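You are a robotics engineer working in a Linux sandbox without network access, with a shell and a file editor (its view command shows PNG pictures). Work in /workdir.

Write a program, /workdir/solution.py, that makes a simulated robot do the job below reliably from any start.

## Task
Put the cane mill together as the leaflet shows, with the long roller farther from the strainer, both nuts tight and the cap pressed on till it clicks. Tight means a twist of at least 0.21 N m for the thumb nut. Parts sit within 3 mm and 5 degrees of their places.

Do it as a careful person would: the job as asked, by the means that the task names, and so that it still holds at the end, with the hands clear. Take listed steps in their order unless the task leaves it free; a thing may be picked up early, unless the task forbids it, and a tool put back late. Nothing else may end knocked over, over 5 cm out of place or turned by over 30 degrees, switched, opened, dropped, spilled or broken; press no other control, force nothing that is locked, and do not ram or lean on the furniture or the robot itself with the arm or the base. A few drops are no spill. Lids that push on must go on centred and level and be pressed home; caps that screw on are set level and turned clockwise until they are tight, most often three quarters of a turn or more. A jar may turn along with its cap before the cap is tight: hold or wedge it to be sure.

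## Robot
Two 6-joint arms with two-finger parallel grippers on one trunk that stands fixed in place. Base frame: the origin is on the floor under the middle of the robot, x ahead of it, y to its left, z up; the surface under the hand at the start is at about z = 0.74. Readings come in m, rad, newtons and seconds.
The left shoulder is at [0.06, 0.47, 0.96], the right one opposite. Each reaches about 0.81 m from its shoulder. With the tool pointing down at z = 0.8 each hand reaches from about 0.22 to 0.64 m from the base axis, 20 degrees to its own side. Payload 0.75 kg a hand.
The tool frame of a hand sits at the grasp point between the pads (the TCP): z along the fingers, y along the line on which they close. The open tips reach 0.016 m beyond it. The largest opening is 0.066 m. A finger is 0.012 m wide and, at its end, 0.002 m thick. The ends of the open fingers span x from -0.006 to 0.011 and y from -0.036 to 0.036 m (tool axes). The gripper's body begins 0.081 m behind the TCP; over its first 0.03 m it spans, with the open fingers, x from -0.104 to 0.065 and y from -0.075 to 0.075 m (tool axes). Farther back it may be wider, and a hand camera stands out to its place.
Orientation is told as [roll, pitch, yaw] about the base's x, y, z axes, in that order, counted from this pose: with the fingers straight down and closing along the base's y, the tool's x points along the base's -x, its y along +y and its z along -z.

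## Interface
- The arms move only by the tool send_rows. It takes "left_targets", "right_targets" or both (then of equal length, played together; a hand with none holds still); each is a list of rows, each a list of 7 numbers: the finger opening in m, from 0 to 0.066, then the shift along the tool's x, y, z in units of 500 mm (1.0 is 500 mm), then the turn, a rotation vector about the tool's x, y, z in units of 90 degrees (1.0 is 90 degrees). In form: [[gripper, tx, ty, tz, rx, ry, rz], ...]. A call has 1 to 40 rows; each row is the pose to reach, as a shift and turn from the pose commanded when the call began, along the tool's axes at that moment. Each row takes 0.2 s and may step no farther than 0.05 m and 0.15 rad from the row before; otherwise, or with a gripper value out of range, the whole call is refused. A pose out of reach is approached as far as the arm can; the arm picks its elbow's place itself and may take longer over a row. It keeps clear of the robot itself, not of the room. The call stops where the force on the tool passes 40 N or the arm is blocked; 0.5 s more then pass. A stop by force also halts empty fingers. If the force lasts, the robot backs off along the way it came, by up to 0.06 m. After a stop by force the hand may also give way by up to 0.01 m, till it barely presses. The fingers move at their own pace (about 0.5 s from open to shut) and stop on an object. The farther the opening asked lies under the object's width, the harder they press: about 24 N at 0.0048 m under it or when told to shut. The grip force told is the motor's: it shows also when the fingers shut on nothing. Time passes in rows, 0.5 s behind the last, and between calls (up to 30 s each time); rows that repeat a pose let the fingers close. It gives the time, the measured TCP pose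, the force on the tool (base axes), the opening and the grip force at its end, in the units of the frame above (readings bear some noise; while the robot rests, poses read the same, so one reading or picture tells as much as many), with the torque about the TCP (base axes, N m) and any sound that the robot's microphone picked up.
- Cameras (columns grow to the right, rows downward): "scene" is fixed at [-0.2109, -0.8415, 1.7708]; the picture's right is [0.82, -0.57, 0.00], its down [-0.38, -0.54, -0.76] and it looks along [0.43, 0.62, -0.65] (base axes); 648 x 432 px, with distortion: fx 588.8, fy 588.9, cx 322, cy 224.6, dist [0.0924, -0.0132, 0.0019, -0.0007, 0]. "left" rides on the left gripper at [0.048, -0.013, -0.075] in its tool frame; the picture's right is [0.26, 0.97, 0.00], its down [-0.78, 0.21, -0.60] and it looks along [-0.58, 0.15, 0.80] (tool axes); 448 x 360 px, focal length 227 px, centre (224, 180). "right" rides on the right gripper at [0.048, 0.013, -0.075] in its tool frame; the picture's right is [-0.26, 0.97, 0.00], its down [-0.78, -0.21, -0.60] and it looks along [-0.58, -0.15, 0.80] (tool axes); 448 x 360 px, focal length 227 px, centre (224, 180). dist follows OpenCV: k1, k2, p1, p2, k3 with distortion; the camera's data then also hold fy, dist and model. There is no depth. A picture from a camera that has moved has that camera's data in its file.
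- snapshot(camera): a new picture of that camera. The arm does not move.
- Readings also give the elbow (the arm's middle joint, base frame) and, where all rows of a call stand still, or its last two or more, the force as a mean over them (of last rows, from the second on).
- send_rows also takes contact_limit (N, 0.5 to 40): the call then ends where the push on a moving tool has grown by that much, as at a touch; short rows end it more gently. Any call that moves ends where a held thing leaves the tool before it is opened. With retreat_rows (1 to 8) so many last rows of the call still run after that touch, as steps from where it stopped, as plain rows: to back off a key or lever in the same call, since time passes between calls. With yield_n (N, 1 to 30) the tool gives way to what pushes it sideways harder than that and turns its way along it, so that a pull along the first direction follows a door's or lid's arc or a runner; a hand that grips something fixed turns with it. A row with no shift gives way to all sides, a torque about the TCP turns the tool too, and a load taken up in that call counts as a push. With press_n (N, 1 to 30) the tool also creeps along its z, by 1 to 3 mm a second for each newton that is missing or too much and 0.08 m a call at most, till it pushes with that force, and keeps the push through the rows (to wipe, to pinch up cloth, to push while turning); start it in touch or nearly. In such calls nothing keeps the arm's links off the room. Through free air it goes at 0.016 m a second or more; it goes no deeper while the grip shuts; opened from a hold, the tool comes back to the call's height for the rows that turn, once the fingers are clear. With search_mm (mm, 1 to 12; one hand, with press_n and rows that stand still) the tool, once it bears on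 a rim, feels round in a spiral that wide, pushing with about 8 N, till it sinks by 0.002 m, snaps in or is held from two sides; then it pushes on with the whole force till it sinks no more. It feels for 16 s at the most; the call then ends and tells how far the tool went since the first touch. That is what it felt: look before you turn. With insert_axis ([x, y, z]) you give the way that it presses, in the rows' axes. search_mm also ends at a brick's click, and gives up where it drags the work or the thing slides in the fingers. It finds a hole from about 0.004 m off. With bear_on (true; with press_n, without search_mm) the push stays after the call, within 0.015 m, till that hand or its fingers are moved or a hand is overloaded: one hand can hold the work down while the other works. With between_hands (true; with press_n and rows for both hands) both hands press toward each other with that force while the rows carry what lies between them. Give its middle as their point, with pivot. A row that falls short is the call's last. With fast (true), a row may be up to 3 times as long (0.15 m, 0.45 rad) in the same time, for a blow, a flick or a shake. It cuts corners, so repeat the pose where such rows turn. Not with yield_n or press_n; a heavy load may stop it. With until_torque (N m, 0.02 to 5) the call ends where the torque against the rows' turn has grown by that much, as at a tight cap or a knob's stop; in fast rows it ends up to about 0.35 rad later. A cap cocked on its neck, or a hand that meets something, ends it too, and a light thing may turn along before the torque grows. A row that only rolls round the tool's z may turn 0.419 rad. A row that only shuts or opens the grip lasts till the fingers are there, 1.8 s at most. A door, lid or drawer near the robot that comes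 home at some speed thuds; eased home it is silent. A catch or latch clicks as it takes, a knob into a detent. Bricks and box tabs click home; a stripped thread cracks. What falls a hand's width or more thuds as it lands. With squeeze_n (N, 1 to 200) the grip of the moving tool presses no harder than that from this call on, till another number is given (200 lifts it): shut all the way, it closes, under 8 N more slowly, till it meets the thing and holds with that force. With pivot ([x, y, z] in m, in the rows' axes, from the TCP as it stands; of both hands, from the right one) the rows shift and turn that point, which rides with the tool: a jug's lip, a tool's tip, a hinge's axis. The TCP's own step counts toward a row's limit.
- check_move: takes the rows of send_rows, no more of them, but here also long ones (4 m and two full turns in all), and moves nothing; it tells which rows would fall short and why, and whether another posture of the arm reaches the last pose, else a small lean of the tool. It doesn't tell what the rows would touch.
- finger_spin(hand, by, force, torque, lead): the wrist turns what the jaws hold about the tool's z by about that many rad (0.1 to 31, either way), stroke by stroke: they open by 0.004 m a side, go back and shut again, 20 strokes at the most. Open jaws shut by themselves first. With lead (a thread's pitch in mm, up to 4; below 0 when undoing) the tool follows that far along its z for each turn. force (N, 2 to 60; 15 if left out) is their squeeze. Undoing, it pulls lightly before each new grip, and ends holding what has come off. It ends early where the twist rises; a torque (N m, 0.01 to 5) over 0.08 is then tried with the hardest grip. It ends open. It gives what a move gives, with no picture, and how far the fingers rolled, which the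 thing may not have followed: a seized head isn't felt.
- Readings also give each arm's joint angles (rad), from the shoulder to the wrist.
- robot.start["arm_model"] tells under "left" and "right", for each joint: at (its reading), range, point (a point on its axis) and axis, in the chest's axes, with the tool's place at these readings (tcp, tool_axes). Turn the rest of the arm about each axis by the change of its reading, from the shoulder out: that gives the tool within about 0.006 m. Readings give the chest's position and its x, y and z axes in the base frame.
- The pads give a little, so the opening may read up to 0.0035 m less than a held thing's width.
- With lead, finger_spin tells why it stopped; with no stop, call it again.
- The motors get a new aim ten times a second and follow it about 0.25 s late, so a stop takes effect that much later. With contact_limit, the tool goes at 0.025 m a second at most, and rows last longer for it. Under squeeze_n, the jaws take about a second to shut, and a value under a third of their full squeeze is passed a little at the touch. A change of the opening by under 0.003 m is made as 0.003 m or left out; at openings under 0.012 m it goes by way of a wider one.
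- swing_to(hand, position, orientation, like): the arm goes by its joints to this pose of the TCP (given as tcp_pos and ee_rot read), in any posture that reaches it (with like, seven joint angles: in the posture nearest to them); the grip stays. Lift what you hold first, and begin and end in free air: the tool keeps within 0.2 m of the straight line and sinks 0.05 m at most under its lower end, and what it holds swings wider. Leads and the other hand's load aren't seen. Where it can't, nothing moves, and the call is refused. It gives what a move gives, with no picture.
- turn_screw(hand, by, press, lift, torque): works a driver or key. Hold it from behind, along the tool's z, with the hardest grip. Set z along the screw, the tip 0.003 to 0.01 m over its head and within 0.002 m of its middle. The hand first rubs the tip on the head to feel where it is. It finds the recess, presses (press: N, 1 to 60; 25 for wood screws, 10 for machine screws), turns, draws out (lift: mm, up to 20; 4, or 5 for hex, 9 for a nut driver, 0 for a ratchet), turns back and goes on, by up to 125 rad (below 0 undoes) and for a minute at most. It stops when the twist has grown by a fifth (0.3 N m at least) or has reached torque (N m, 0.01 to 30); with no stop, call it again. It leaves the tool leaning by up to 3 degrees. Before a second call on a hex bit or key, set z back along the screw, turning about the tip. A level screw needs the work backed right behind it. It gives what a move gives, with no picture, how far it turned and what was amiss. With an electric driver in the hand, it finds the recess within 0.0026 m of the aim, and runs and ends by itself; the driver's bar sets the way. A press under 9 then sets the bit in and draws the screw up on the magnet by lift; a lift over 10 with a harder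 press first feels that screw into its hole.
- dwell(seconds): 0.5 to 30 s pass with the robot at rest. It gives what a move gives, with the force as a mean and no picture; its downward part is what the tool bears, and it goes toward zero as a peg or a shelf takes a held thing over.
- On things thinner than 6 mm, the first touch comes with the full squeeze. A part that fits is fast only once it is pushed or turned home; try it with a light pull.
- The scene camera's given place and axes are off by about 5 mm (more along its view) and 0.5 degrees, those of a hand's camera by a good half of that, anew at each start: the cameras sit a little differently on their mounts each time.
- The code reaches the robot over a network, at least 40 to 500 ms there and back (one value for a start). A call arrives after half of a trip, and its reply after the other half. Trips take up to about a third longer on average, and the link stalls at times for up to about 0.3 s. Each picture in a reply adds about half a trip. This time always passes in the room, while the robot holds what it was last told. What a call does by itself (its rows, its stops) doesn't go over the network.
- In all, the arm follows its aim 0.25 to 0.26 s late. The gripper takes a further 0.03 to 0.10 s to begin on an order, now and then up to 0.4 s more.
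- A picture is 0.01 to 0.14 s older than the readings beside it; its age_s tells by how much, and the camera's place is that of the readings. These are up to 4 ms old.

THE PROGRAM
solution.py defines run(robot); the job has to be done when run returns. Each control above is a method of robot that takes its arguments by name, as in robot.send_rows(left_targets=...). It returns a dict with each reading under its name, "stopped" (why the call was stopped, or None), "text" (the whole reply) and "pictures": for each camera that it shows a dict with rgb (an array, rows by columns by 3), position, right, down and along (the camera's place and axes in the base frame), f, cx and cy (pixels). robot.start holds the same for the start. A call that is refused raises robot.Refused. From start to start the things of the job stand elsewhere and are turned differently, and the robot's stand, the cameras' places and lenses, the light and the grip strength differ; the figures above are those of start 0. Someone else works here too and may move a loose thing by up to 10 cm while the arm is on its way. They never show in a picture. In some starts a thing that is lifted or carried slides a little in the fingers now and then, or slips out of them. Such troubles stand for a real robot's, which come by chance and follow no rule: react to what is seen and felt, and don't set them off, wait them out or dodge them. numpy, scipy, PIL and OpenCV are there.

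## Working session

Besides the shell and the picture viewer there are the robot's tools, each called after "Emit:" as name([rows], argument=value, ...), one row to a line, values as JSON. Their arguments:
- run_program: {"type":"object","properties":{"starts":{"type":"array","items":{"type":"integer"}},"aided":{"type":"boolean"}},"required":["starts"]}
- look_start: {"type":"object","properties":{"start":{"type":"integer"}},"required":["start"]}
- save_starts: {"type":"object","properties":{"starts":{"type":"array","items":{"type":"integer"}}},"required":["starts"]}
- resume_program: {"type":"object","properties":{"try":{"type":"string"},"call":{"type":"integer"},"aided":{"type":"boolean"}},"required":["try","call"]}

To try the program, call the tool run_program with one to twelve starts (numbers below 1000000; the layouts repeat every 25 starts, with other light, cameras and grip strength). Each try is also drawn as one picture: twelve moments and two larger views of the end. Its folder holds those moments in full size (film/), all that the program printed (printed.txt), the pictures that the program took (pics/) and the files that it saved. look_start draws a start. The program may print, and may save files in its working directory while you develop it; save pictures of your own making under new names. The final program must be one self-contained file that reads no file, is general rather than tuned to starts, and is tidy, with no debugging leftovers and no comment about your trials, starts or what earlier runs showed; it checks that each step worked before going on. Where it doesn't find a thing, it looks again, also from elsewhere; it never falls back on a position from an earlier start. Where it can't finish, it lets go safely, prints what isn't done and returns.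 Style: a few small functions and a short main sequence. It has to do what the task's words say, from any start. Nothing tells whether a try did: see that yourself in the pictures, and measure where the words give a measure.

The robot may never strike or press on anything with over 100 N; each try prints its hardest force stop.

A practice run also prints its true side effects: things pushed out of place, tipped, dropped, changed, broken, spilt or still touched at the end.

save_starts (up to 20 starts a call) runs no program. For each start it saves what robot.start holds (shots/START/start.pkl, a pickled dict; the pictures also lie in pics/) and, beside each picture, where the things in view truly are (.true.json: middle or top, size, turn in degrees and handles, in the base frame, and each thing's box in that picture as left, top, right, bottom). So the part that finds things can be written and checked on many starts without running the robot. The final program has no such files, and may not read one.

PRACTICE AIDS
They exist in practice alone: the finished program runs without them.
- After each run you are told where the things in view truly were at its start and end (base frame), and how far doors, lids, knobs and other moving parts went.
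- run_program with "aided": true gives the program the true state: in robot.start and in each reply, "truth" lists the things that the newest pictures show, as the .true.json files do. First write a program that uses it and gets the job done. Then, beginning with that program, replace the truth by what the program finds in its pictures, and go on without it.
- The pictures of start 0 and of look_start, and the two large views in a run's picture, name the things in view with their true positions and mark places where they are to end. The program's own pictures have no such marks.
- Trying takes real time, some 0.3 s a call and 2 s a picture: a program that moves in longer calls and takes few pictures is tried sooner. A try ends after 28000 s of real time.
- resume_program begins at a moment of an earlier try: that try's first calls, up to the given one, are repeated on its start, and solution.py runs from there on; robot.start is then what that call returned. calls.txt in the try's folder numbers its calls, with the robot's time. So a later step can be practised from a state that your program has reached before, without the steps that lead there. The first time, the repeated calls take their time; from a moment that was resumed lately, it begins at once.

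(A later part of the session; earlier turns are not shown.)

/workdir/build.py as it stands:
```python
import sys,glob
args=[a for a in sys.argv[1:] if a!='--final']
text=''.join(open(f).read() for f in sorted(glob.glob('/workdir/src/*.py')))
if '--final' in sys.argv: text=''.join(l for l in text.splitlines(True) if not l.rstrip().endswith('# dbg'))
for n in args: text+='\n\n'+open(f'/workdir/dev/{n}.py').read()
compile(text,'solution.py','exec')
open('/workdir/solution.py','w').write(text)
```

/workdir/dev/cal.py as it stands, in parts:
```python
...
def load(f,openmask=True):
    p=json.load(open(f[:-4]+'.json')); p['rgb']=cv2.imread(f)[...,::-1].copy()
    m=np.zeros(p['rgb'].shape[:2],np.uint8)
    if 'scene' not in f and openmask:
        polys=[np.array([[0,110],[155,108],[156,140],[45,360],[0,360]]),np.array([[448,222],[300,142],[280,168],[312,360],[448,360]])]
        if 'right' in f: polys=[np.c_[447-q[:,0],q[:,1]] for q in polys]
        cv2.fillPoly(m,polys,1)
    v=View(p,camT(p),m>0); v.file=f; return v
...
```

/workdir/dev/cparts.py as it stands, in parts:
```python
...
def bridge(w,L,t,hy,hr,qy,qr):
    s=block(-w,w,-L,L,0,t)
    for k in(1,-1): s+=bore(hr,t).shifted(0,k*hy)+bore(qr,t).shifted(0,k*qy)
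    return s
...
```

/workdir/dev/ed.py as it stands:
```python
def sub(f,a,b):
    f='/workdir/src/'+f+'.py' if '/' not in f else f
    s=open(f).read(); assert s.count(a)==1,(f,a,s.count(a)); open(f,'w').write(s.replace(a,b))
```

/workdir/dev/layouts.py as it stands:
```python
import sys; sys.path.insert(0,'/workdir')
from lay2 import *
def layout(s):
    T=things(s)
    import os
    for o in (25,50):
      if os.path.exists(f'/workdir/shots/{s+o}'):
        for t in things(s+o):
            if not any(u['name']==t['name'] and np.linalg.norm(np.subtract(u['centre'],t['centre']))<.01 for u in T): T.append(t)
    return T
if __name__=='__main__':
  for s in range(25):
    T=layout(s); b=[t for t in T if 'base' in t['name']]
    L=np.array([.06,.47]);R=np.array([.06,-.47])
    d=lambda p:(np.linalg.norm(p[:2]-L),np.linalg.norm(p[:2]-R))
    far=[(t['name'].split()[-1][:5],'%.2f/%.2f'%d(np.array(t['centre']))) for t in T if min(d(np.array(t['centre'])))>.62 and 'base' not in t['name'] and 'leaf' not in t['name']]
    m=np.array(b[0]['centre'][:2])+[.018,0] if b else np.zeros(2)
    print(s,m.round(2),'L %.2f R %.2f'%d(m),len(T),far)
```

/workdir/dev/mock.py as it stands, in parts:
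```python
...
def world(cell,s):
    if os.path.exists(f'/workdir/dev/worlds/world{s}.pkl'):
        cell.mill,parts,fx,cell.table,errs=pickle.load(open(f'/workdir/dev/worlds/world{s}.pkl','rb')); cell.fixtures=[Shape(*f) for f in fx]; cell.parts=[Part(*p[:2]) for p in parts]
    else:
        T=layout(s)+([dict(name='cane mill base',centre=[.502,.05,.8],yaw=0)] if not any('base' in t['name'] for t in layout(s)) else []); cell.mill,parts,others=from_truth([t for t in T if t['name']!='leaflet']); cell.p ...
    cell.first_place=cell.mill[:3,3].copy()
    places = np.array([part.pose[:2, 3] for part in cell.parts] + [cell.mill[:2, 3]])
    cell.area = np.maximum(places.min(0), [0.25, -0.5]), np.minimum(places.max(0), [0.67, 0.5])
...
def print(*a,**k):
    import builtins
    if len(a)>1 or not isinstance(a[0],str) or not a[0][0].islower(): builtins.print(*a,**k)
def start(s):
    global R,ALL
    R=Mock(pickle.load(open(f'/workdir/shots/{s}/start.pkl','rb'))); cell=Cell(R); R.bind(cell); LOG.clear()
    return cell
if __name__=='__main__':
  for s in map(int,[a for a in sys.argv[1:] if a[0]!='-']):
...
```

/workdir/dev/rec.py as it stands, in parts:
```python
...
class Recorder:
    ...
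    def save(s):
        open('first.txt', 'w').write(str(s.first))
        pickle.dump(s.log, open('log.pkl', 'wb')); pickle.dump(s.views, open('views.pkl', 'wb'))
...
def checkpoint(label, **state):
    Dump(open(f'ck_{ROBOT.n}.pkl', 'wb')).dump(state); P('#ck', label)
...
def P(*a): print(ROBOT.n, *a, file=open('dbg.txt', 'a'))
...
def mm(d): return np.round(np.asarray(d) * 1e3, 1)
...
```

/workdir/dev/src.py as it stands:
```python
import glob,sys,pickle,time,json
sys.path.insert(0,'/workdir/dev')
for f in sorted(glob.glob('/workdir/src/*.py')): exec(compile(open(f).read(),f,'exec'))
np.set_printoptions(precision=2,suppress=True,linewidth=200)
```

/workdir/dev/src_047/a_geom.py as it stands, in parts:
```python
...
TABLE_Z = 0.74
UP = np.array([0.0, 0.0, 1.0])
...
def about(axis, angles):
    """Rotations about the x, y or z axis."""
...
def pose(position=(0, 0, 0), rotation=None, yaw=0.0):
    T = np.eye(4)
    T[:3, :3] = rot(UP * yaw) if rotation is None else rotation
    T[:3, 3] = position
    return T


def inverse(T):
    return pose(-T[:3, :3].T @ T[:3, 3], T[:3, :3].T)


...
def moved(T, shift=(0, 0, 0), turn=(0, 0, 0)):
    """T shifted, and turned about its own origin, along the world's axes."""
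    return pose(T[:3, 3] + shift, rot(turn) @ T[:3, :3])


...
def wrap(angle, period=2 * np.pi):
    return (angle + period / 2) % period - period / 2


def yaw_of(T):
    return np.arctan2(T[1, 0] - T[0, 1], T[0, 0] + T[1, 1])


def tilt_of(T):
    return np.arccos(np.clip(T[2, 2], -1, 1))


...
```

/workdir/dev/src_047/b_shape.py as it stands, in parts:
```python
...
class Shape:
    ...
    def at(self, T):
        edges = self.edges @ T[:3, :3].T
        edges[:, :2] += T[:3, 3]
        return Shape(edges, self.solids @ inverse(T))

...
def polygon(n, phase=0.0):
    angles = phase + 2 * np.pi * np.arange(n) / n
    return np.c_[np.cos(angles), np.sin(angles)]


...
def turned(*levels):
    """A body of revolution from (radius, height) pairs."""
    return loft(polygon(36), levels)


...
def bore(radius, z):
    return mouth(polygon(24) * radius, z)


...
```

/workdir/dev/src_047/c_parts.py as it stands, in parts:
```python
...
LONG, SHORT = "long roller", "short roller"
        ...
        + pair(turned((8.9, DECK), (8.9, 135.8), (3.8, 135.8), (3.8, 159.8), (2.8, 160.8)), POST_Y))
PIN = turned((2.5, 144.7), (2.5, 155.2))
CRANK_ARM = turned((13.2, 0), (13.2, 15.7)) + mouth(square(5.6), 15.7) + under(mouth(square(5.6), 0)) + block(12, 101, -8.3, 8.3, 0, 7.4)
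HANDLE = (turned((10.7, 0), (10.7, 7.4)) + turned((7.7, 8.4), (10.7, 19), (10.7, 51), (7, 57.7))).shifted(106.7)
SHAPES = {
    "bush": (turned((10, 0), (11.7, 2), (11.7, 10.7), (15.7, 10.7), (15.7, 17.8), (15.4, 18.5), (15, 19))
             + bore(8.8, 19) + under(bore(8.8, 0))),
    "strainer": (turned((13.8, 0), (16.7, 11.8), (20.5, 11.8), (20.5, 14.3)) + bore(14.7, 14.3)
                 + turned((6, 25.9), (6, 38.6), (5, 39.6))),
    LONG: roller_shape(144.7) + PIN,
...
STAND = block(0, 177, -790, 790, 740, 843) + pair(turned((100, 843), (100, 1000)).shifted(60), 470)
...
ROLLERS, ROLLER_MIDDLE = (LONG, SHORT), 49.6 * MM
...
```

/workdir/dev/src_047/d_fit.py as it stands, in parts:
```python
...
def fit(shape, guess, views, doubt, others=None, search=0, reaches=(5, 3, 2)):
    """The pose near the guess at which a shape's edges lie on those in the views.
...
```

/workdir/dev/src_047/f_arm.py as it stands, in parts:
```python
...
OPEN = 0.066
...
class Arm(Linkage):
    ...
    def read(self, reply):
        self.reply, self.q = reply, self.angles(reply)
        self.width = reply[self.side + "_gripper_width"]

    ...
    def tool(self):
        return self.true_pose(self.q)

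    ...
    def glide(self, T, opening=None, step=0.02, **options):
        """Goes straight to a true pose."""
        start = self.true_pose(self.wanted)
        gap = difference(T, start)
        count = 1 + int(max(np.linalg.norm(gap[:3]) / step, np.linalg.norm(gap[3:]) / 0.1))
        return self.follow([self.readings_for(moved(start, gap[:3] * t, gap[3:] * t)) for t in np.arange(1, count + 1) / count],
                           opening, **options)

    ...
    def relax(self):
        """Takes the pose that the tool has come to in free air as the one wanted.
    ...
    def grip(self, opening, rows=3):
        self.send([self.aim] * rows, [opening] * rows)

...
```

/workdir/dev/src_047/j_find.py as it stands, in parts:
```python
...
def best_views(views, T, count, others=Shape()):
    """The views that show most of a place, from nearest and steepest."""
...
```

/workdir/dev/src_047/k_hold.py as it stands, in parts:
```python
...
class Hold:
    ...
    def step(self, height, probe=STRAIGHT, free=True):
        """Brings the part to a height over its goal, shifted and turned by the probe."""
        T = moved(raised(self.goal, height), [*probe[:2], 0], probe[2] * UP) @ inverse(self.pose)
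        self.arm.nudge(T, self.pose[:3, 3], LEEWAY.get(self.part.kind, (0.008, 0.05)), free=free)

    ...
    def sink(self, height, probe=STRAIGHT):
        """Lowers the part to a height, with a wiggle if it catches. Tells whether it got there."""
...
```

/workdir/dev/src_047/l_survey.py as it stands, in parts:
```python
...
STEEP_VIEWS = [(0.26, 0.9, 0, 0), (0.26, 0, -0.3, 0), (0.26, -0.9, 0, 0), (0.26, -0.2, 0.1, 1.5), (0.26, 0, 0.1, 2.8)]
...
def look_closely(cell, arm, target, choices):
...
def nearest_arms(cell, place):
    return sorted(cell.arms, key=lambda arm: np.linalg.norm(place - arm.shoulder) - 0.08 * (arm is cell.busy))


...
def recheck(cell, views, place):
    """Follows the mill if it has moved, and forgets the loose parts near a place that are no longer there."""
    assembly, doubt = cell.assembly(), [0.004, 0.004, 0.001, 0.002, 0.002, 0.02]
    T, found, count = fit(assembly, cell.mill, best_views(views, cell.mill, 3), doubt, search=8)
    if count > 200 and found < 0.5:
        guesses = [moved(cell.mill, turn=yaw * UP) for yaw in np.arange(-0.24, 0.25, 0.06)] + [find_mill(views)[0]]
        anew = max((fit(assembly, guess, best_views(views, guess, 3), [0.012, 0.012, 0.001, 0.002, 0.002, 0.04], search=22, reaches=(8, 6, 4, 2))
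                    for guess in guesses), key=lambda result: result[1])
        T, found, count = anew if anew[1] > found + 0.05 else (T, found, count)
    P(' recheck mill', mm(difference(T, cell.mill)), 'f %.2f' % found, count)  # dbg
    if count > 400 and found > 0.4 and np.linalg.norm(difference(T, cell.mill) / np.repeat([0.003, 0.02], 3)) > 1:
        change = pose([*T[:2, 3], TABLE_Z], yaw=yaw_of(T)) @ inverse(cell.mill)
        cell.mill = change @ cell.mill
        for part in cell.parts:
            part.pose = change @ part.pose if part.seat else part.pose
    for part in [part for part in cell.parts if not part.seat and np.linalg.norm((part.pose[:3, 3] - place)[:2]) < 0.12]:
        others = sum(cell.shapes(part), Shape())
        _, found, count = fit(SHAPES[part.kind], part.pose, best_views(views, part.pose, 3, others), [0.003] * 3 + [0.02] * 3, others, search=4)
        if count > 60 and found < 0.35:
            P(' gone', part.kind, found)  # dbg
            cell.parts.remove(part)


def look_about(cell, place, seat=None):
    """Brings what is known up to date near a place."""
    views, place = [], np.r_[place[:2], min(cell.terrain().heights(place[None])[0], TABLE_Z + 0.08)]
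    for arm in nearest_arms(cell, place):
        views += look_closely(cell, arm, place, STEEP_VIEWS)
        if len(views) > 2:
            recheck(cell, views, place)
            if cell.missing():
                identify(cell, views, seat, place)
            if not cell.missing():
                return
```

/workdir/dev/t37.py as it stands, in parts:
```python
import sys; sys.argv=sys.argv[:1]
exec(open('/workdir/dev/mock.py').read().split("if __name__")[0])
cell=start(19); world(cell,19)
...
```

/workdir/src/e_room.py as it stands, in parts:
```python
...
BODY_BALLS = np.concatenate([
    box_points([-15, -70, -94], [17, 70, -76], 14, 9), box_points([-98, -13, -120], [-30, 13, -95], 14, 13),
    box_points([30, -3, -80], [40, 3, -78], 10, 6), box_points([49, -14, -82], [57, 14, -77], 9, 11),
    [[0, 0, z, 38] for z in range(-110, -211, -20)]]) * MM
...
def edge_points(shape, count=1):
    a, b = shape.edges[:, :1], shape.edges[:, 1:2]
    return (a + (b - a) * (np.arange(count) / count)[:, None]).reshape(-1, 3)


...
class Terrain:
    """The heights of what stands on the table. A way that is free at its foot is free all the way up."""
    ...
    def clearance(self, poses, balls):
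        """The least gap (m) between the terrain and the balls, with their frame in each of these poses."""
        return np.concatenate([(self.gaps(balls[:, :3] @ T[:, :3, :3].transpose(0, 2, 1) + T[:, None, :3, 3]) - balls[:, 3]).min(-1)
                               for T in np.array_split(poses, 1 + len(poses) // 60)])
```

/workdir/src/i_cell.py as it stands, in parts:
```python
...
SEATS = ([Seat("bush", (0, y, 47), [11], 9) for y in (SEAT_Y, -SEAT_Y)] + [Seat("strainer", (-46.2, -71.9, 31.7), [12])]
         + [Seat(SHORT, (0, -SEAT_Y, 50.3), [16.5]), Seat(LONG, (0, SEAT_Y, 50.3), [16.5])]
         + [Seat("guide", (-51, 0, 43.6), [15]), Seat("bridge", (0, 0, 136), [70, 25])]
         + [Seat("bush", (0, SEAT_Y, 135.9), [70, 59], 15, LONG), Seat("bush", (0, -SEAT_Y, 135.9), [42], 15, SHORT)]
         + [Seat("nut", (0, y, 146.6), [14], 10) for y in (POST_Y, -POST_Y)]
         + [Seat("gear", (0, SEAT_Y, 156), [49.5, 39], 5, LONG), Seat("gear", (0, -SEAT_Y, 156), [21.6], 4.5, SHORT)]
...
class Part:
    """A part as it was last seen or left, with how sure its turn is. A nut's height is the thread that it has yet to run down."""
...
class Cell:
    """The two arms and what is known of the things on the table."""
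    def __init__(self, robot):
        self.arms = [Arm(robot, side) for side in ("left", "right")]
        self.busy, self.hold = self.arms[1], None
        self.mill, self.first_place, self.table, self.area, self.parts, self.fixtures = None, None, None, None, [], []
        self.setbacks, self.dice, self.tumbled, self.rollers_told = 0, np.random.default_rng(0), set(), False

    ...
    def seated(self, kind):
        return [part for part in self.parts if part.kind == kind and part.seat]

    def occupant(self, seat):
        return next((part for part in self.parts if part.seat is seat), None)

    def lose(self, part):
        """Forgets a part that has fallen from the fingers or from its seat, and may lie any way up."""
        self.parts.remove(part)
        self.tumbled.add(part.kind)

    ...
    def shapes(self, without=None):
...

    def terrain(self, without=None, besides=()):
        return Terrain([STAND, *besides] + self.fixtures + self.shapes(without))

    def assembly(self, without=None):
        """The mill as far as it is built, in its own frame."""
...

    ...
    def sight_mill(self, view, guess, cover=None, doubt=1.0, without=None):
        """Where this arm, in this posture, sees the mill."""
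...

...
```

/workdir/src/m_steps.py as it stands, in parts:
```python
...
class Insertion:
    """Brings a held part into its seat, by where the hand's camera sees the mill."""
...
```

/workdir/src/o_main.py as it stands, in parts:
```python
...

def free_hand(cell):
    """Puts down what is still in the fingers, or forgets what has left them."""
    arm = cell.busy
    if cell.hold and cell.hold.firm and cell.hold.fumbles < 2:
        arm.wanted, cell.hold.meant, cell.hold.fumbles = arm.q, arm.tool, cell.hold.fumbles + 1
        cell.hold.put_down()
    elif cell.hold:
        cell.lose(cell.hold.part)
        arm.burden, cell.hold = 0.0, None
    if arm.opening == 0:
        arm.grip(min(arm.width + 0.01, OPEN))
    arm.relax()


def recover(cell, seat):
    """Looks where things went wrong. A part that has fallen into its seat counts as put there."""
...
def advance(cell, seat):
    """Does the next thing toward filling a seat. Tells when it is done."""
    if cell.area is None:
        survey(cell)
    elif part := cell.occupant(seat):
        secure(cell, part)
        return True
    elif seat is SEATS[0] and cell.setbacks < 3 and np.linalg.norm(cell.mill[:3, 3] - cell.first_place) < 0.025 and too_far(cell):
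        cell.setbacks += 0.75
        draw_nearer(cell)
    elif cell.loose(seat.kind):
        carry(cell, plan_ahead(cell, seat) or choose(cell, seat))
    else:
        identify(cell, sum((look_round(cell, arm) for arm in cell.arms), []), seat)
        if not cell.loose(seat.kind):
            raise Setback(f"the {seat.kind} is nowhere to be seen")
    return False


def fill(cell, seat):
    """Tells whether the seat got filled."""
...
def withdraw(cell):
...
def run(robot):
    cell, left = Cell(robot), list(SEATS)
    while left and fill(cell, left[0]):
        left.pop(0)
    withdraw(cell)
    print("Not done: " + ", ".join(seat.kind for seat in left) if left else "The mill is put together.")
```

```bash
cd /workdir && python - <<'E'
import sys; sys.path.insert(0,'dev')
from ed import sub
sub('c_parts','''bore(14.7, 14.3)
                 + turned((6, 25.9), (6, 38.6), (5, 39.6))),''','''bore(14.7, 14.3) + KNOB),''')
sub('c_parts','''PIN = turned((2.5, 144.7), (2.5, 155.2))
''','''PIN = turned((2.5, 144.7), (2.5, 155.2))
KNOB = turned((6, 25.9), (6, 38.6), (5, 39.6))
''')
sub('i_cell','''        self.busy, self.hold = self.arms[1], None
''','''        self.busy, self.hold, self.left, self.jolted = self.arms[1], None, list(SEATS), False
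''')
sub('l_survey','''        cell.mill = change @ cell.mill
''','''        cell.mill, cell.jolted = change @ cell.mill, all(seat.kind != "strainer" for seat in cell.left)
''')
sub('l_survey','''def look_about(cell, place, seat=None):''','''def check_strainer(cell):
    """The strainer only lies in its well. After a jolt to the mill, its knob shows whether it has to be set in again."""
    part, cell.jolted, agreement = cell.seated("strainer")[0], False, 0.0
    others, place = cell.assembly(part), part.pose[:3, 3]
    for view in best_views(look_closely(cell, nearest_arms(cell, place)[0], place, STEEP_VIEWS), part.pose, 3, others.at(cell.mill)):
        seen = cell.sight_mill(view, cell.mill, part.shape, without=part)
        _, found, count = fit(KNOB, seen @ part.seat.place, [view], np.repeat([0.001, 0.01], 3), others.at(seen), search=2, reaches=(2, 2))
        P(' knob %.2f' % found, count)  # dbg
        agreement += (found - 0.4) * count
    if agreement < 0:
        cell.left.append(part.seat)
        cell.lose(part)


def look_about(cell, place, seat=None):''')
sub('o_main','''    elif part := cell.occupant(seat):''','''    elif cell.jolted:
        check_strainer(cell)
    elif part := cell.occupant(seat):''')
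sub('o_main','''    cell, left = Cell(robot), list(SEATS)
    while left and fill(cell, left[0]):
        left.pop(0)
    withdraw(cell)
    print("Not done: " + ", ".join(seat.kind for seat in left) if left else "The mill is put together.")''','''    cell = Cell(robot)
    while cell.left and fill(cell, cell.left[0]):
        cell.left.pop(0)
    withdraw(cell)
    print("Not done: " + ", ".join(seat.kind for seat in cell.left) if cell.left else "The mill is put together.")''')
sub('o_main','''def free_hand(cell):''','''def back_away(arm, terrain):
    """Shifts a low hand whose body has little room to where it has most, lest it rise under the bridge."""
    tools = np.array([moved(arm.tool, [*shift, 0]) for shift in [(0, 0), *0.02 * polygon(12)]])
    gaps = terrain.clearance(tools, BODY_BALLS)
    if arm.tool[2, 3] < TABLE_Z + 0.06 and gaps[0] < min(0.01, gaps.max() - 0.005):
        P(' back away', mm(gaps[0]), mm(gaps.max()))  # dbg
        arm.glide(tools[gaps.argmax()])


def free_hand(cell):''')
sub('o_main','''        arm.grip(min(arm.width + 0.01, OPEN))
    arm.relax()
''','''        arm.grip(min(arm.width + 0.01, OPEN))
    arm.relax()
    if cell.seated("bridge"):
        back_away(arm, cell.terrain())
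''')
E
cat dev/aid.py | tail -45; cat dev/x22.py dev/x23.py; cat dev/rec.py | head -70
```

```text
def note(what, arm, v, kind, T, f, c):
    ROBOT.views.append(dict(what=what, call=getattr(v, 'call', ROBOT.n), side=arm.side, q=v.q, camera=v.camera, mount=arm.mount, errors=arm.errors, width=arm.width, kind=kind, T=T, f=f,
                            placed=[(p.kind, inverse(c.mill) @ p.pose) for p in c.parts if p.seat]))
def truth(part, near=None):
    T = [t for t in ROBOT.truth if NAMES.get(t['name']) == part.kind]
    if T:
        t = min(T, key=lambda t: np.linalg.norm(t['centre'] - (part.pose if near is None else near)[:3, 3])); P('  TRUTH', t['centre'], t['yaw'], t.get('tilt'), t['foot_top_z'])
class TimeUp(BaseException): pass
def job(robot, minutes, setbacks=4, last=len(SEATS), skip=False):
    global MOST_SETBACKS, advance
    MOST_SETBACKS = setbacks; t0 = time.time(); st = resumed(); cell, first = (st['cell'], st['k']) if st else (Cell(robot), 0); plain = advance
    def advance(cell, seat):
        if time.time() - t0 > 60 * minutes or os.path.exists('/workdir/dev/stop'): raise TimeUp
        if cell.area is not None: checkpoint('%d real %.0f' % (SEATS.index(seat), time.time() - t0), cell=cell, k=SEATS.index(seat)); robot.save()
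        return plain(cell, seat)
    try:
        for k in range(first, last):
            if not fill(cell, SEATS[k]):
                print('FAILED', k, SEATS[k].kind); P('FAILED', k, SEATS[k].kind)
                if not (skip and SEATS[k].kind in ('strainer', 'guide', 'nut')): break
                free_hand(cell); lost = cell.loose(SEATS[k].kind)
                if not lost: cell.parts.append(Part(SEATS[k].kind, pose([.9, .6, TABLE_Z])))
        else: print('ALL DONE')
    except TimeUp: print('time up at', k)
    withdraw(cell)
def inject(rate):
    rng = np.random.default_rng(int(time.time() * 1e3) % 2 ** 31); S = dict(left=None, seats=set(), cell=None)
    send, lift, travel = Arm.send, Hold.lift, Cell.travel
    def lift2(self):
        turn = sum(bool(p.seat) for p in self.cell.parts); S['left'] = None
        if turn not in S['seats'] and rng.random() < rate(self.part.kind):
            S['seats'].add(turn); S['left'] = int(rng.integers(2, 6) if rng.random() < .45 else rng.integers(6, 30))
        lift(self)
    def send2(self, aims, openings, **o):
        if S['left'] is not None and self.opening == 0:
            k = S['left']
            if k < len(aims):
                S['left'] = None; aims = (list(aims) + [aims[-1]] * 3)[:min(k + 3, 40)]
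                send(self, aims, ([0] * k + [min(self.width + 0.014, OPEN)] * 3)[:len(aims)], **o); self.relax()
                P('INJECT drop at', mm(self.tool[:3, 3])); return 'injected drop'
            S['left'] -= len(aims)
        return send(self, aims, openings, **o)
    def travel2(self, arm, T, terrain, load=None, **k):
        travel(self, arm, T, terrain, load, **k)
        if load is not None: S['left'] = None
    Arm.send, Hold.lift, Cell.travel = send2, lift2, travel2
def experiment(r):
    inject(lambda kind: {'guide': .5, 'crank': .4, 'bridge': .3, 'cap': .4, 'strainer': .35, LONG: .12, SHORT: .12}.get(kind, .18)); job(r, 95, 5, skip=True)
def experiment(r): job(r, 80, 5)
import pickle, time, traceback, os
np.set_printoptions(precision=1, suppress=True, linewidth=200)
class Recorder:
    def __init__(s, robot):
        s.robot, s.start, s.Refused = robot, robot.start, robot.Refused; s.first = 0
        s.log = [('start', {}, s.slim(robot.start))]; s.truth = robot.start.get('truth', []); s.last = robot.start; s.views = []
    @property
    def n(s): return s.first + len(s.log) - 1
    def slim(s, r):
        d = {a: b for a, b in r.items() if a != 'pictures'}
        d['pictures'] = {c: {a: b for a, b in p.items() if a != 'rgb'} for c, p in r['pictures'].items()}
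        return d
    def __getattr__(s, n):
        def call(**k):
            r = getattr(s.robot, n)(**k)
            s.log.append((n, k, s.slim(r))); s.truth = r.get('truth', s.truth)
            if 'left_tcp_pos' in r: s.last = r
            return r
        return call
    def save(s):
        open('first.txt', 'w').write(str(s.first))
        pickle.dump(s.log, open('log.pkl', 'wb')); pickle.dump(s.views, open('views.pkl', 'wb'))
class Dump(pickle.Pickler):
    def persistent_id(s, o):
        if isinstance(o, Recorder): return ('robot',)
        if isinstance(o, type) and globals().get(o.__name__) is o: return ('class', o.__name__)
        if isinstance(o, Grip): return next(('grip', k, g.index(o)) for k, g in GRIPS.items() if o in g)
        if isinstance(o, Seat): return ('seat', SEATS.index(o))
class Undump(pickle.Unpickler):
    def persistent_load(s, p): return ROBOT if p[0] == 'robot' else globals()[p[1]] if p[0] == 'class' else SEATS[p[1]] if p[0] == 'seat' else GRIPS[p[1]][p[2]]
def checkpoint(label, **state):
    Dump(open(f'ck_{ROBOT.n}.pkl', 'wb')).dump(state); P('#ck', label)
def resumed():
    if 'arm_model' in ROBOT.start and ROBOT.start.get('time_s', 1) == 0: return None
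    d, n, *at = open('/workdir/dev/resume.txt').read().split(); ROBOT.first = int(at[0] if at else n)
    return Undump(open(f'/workdir/runs/{d}/ck_{n}.pkl', 'rb')).load()
def P(*a): print(ROBOT.n, *a, file=open('dbg.txt', 'a'))
def extra(r): return [l for l in r['text'].split('\n') if not l.startswith(('left_', 'right_', 'left joints', 'right joints', 'truth', 'chest', 'time', 'stops so'))] or ''
def mm(d): return np.round(np.asarray(d) * 1e3, 1)
def run(robot):
    global ROBOT
    ROBOT = r = Recorder(robot); t = time.time(); c = time.process_time()
    try: experiment(r)
    except Exception: print(traceback.format_exc()[-500:]); P(traceback.format_exc())
    r.save(); print('calls', r.n, 'real s', round(time.time() - t), 'cpu', round(time.process_time() - c))
Part.stopovers=0; Cell.rollers_told=True
Arm.bias=np.zeros(6); Arm.runs=np.zeros(6); Arm.doubt=DRIFT*25
```

```bash
cd /workdir && cat > dev/x24.py <<'E'
def job(robot, minutes):
    global advance
    t0 = time.time(); cell = Cell(robot); plain = advance; S = dict(jolt=True)
    def advance(cell, seat):
        if time.time() - t0 > 60 * minutes or os.path.exists('/workdir/dev/stop'): raise TimeUp
        if cell.area is not None: checkpoint('%d real %.0f' % (SEATS.index(seat), time.time() - t0), cell=cell, k=SEATS.index(seat)); robot.save()
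        if seat.kind == 'cap' and S.pop('jolt', False): cell.jolted = True
        return plain(cell, seat)
    try:
        while cell.left and fill(cell, cell.left[0]): cell.left.pop(0)
        print('left', [s.kind for s in cell.left])
    except TimeUp: print('time up at', cell.left[0].kind)
    withdraw(cell)
def wrong_mesh(chance):
    mesh, lower = Insertion.mesh, Insertion.lower; S = dict(on=np.random.default_rng(int(time.time() * 1e3) % 2 ** 31).random() < chance, skip=False)
    def mesh2(self, other):
        if not S['on']: return mesh(self, other)
        S['on'], S['skip'] = False, True; print('INJECTED wrong mesh'); P('INJECT wrong mesh')
        hold, roller = self.hold, self.cell.seated(self.seat.shaft)[0]
        hold.sink(0.016); hold.arm.relax()
        turn = wrap(np.pi / 12 + .16 - yaw_of(inverse(self.cell.mill) @ other.pose) - yaw_of(self.place), np.pi / 6)
        self.place, roller.pose = self.place @ pose(yaw=turn), roller.pose @ pose(yaw=turn)
        for share in (0.5, 1): hold.step(0.013, share * (turn + np.clip(turn, -0.05, 0.05)) * UP)
        hold.goal = hold.goal @ pose(yaw=turn); hold.step(0.0125); hold.step(0.007, free=False)
    def lower2(self, probe):
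        if S['skip']: S['skip'] = False
        else: lower(self, probe)
    Insertion.mesh, Insertion.lower = mesh2, lower2
def experiment(r): wrong_mesh(.35); job(r, 85)
E
cat dev/world.py | head -40; cat lay2.py | head -30; ls dev/worlds | tr '\n' ' '; python - <<'E'
import sys,os,pickle
sys.argv=sys.argv[:1]
exec(open('/workdir/dev/mock.py').read().split("if __name__")[0])
rows={}
for s in range(25):
    cell=start(s); world(cell,s); m=cell.mill[:3,3]
    for p in cell.parts:
        c=edge_points(p.shape).mean(0); others=Terrain([STAND]+cell.shapes(p)+cell.fixtures)
        pts=edge_points(p.shape,2); pts[:,2]=TABLE_Z+.003; 
        gap=min(np.linalg.norm(pts[:,None,:2]-edge_points(o,3)[None,:,:2],axis=2).min() for o in cell.shapes(p))
        rows.setdefault(p.kind,[]).append([*(c-m)[:2],c[0],c[1],min(np.linalg.norm(c[:2]-a.shoulder[:2]) for a in cell.arms),gap,np.degrees(tilt_of(p.pose))>45])
for k,r in rows.items():
    r=np.array(r,float); print(k,len(r),'dx %.2f..%.2f dy %.2f..%.2f x %.2f..%.2f y %.2f..%.2f reach %.2f..%.2f'%tuple(np.c_[r.min(0),r.max(0)][:5].ravel()),'gap',mm(np.sort(r[:,5])[:4]),'lying',r[:,6].sum())
E
```

```text
NAMES={'bronze bush':'bush','juice strainer':'strainer','feed guide':'guide','long roller':'long roller','short roller':'short roller','mill gear':'gear','mill bridge':'bridge','mill crank':'crank','thumb nut':'nut','shaft cap':'cap'}
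MIDDLE={'bush':(0,0,9.5),'strainer':(0,0,20),'guide':(2,0,40),'long roller':(0,0,77.5),'short roller':(0,0,63.7),'gear':(0,0,11),'bridge':(0,0,5),'crank':(52.5,0,29),'nut':(0,0,8),'cap':(0,0,8.5)}
def from_truth(T):
    parts=[];mill=None;others=[]
    for t in T:
        c=np.array(t['centre']); a=np.radians(t['yaw']); k=NAMES.get(t['name'])
        if 'base' in t['name']: mill=pose([c[0]+.018,c[1],TABLE_Z])
        elif k is None:
            s=np.array(t['size'])*500; others.append(block(-s[0],s[0],-s[1],s[1],-s[2],s[2]).at(pose(c,yaw=a)))
        else:
            R=rot(UP*(a+(np.pi/2 if k in('guide','bridge') else 0)))
            P=pose(c-R@np.array(MIDDLE[k])*MM,R)
            if t.get('tilt',0)<3: P[2,3]=TABLE_Z if abs(P[2,3]-TABLE_Z)<.003 else P[2,3]
            parts.append([k,P,t])
    return mill,parts,others
STEPS=[('bush',0,SEAT_Y,47),('bush',0,-SEAT_Y,47),('strainer',-46.2,-71.9,31.7),('long roller',0,SEAT_Y,50.3),('short roller',0,-SEAT_Y,50.3),('guide',-51,0,43.6),('bridge',0,0,136),
 ('bush',0,SEAT_Y,135.9),('bush',0,-SEAT_Y,135.9),('nut',0,POST_Y,146.6),('nut',0,-POST_Y,146.6),('gear',0,SEAT_Y,157),('gear',0,-SEAT_Y,157),('crank',0,SEAT_Y,178),('cap',0,SEAT_Y,195)]
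import json,glob,pickle,numpy as np,collections
def things(s):
    seen={}
    for c in ['scene','left','right']:
        for t in json.load(open(f'shots/{s}/pics/000_{c}.true.json'))['things']:
            seen.setdefault((t['name'],tuple(t['centre'])),t)
    return list(seen.values())
if __name__=='__main__':
  for s in range(40):
    T=things(s)
    print(s,[(t['name'][:5],t['centre'],t['tilt'],t['yaw'],t['foot_top_z']) for t in T if 'roller' in t['name']])
world0.pkl world1.pkl world11.pkl world12.pkl world18.pkl world19.pkl world2.pkl world21.pkl world24.pkl world3.pkl world4.pkl world5.pkl bridge 25 dx -0.14..0.16 dy 0.17..0.47 x 0.36..0.68 y 0.12..0.55 reach 0.31..0.71 gap [0.2 0.4 0.6 0.8] lying 0.0
crank 25 dx -0.18..0.14 dy -0.47..-0.04 x 0.26..0.61 y -0.46..-0.02 reach 0.25..0.70 gap [23.7 32.3 33.7 35.2] lying 0.0
gear 50 dx -0.19..0.16 dy -0.44..-0.01 x 0.28..0.68 y -0.48..-0.01 reach 0.27..0.73 gap [26.2 26.2 28.2 29.1] lying 0.0
bush 100 dx -0.23..0.23 dy -0.49..0.46 x 0.22..0.65 y -0.54..0.51 reach 0.23..0.66 gap [21.1 21.2 21.4 24.2] lying 0.0
cap 25 dx -0.22..0.16 dy -0.43..0.04 x 0.23..0.67 y -0.52..0.01 reach 0.23..0.67 gap [27.2 27.4 31.  36.2] lying 0.0
guide 25 dx -0.21..0.22 dy -0.15..0.42 x 0.21..0.67 y -0.18..0.51 reach 0.24..0.73 gap [23.1 24.8 26.8 27.7] lying 0.0
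nut 50 dx -0.23..0.19 dy -0.42..0.47 x 0.23..0.66 y -0.45..0.47 reach 0.19..0.71 gap [23.7 24.1 28.  29.1] lying 0.0
strainer 25 dx -0.21..0.14 dy -0.37..0.20 x 0.21..0.65 y -0.40..0.29 reach 0.24..0.72 gap [ 0.2 17.2 24.2 31.5] lying 0.0
long roller 25 dx -0.19..0.25 dy -0.03..0.48 x 0.28..0.70 y -0.03..0.48 reach 0.31..0.70 gap [ 0.6  0.9  6.5 11.2] lying 4.0
short roller 25 dx -0.21..0.23 dy -0.05..0.47 x 0.28..0.68 y -0.04..0.51 reach 0.23..0.74 gap [0.1 1.4 2.2 3.5] lying 3.0
```

```bash
cd /workdir && cat > dev/mock2.py <<'E'
# the mock on made-up layouts: parts' places drawn from the known ones, relative to the mill
import sys
text=open('/workdir/dev/mock.py').read(); head,main=text.split("if __name__=='__main__':")
exec(head)
_world,_start=world,start
if not os.path.exists('/tmp/pool.pkl'):
    pool={}
    for s in range(25):
        c=_start(s); _world(c,s)
        for p in c.parts: pool.setdefault(p.kind,[]).append(moved(p.pose,-c.mill[:3,3]*[1,1,0]))
    pickle.dump(pool,open('/tmp/pool.pkl','wb'))
POOL=pickle.load(open('/tmp/pool.pkl','rb'))
def start(s): return _start(s%25)
def world(cell,s):
    _world(cell,s%25); rng=np.random.default_rng(s); cell.parts=[]
    for kind in [LONG,SHORT,'bridge']+[k.kind for k in SEATS if k.kind not in (LONG,SHORT,'bridge')]:
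        terrain=cell.terrain()
        for _ in range(3000):
            T=moved(POOL[kind][rng.integers(len(POOL[kind]))],cell.mill[:3,3]*[1,1,0]+[*rng.normal(0,.025,2),0]); S=SHAPES[kind]
            mid=edge_points(S.at(T)).mean(0); T=pose(mid,about(2,rng.uniform(-np.pi,np.pi)*(.1 if kind=='bridge' else 1)))@pose(-mid)@T
            if kind in ROLLERS and tilt_of(T)>.5: T[:3,:3]=about(2,rng.uniform(-np.pi,np.pi))@about(1,np.pi/2)
            elif tilt_of(T)<.5 and kind!='crank': T[:3,:3]=about(2,yaw_of(T))
            pts=edge_points(S.at(T),2); T[2,3]+=TABLE_Z-pts[:,2].min(); mid=pts.mean(0)
            pts[:,2]=TABLE_Z+.02
            if .21<mid[0]<.69 and -.54<mid[1]<.55 and min(np.linalg.norm(mid[:2]-a.shoulder[:2]) for a in cell.arms)<.735 and terrain.gaps(pts).min()>.0199: break
        cell.parts.append(Part(kind,T))
    places = np.array([part.pose[:2, 3] for part in cell.parts] + [cell.mill[:2, 3]])
    cell.area = np.maximum(places.min(0), [0.25, -0.5]), np.minimum(places.max(0), [0.67, 0.5])
if __name__=='__main__': exec('if 1:'+main)
E
cat > dev/bg.sh <<'E'
export OMP_NUM_THREADS=1 OPENBLAS_NUM_THREADS=1
cd /workdir; mkdir -p /tmp/m2; seq $1 $2 | xargs -P2 -I{} sh -c 'test -e /tmp/m2/stop || nice -n 19 python dev/mock2.py {} > /tmp/m2/{}.txt 2>&1'
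E
export OMP_NUM_THREADS=1 OPENBLAS_NUM_THREADS=1; (timeout 400 python dev/mock2.py 1000 > /tmp/a.txt 2>&1 &  timeout 400 python dev/mock.py 12 > /tmp/b.txt 2>&1; wait); cut -c1-200 /tmp/a.txt /tmp/b.txt; cat dev/src.py
```

```text
## 1000 survey 231s views [6, 6] missing [] sim 1812 calls 523 pics 164 cpu 81 MB 273
   ===== gear right RELAY score 0.60 w 26.0 from [602.6 -24.1 740. ] tilts [47, 47] t 184
   ===== guide left RELAY score 0.64 w 52.0 from [341.  152.5 740. ] tilts [10, 10] t 616
   ===== bridge left RELAY score 0.84 w 48.0 from [556.9 430.4 740. ] tilts [0, 0] t 720
## 12 survey 230s views [6, 6] missing [] sim 1842 calls 520 pics 160 cpu 100 MB 260
   ===== long roller left RELAY score 0.73 w 47.5 from [676.5 146.5 739.2] tilts [35, 35] t 539
   ===== guide left RELAY score 0.62 w 20.1 from [639.1  53.  741.1] tilts [48, 48] t 639
import glob,sys,pickle,time,json
sys.path.insert(0,'/workdir/dev')
for f in sorted(glob.glob('/workdir/src/*.py')): exec(compile(open(f).read(),f,'exec'))
np.set_printoptions(precision=2,suppress=True,linewidth=200)
```

```bash
cd /workdir && python build.py rec world aid x24 && cp -r src dev/src_049; rm -f dev/stop; nohup setsid sh dev/bg.sh 1001 1140 > /dev/null 2>&1 & sleep 1
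```

```text
(no output)
```

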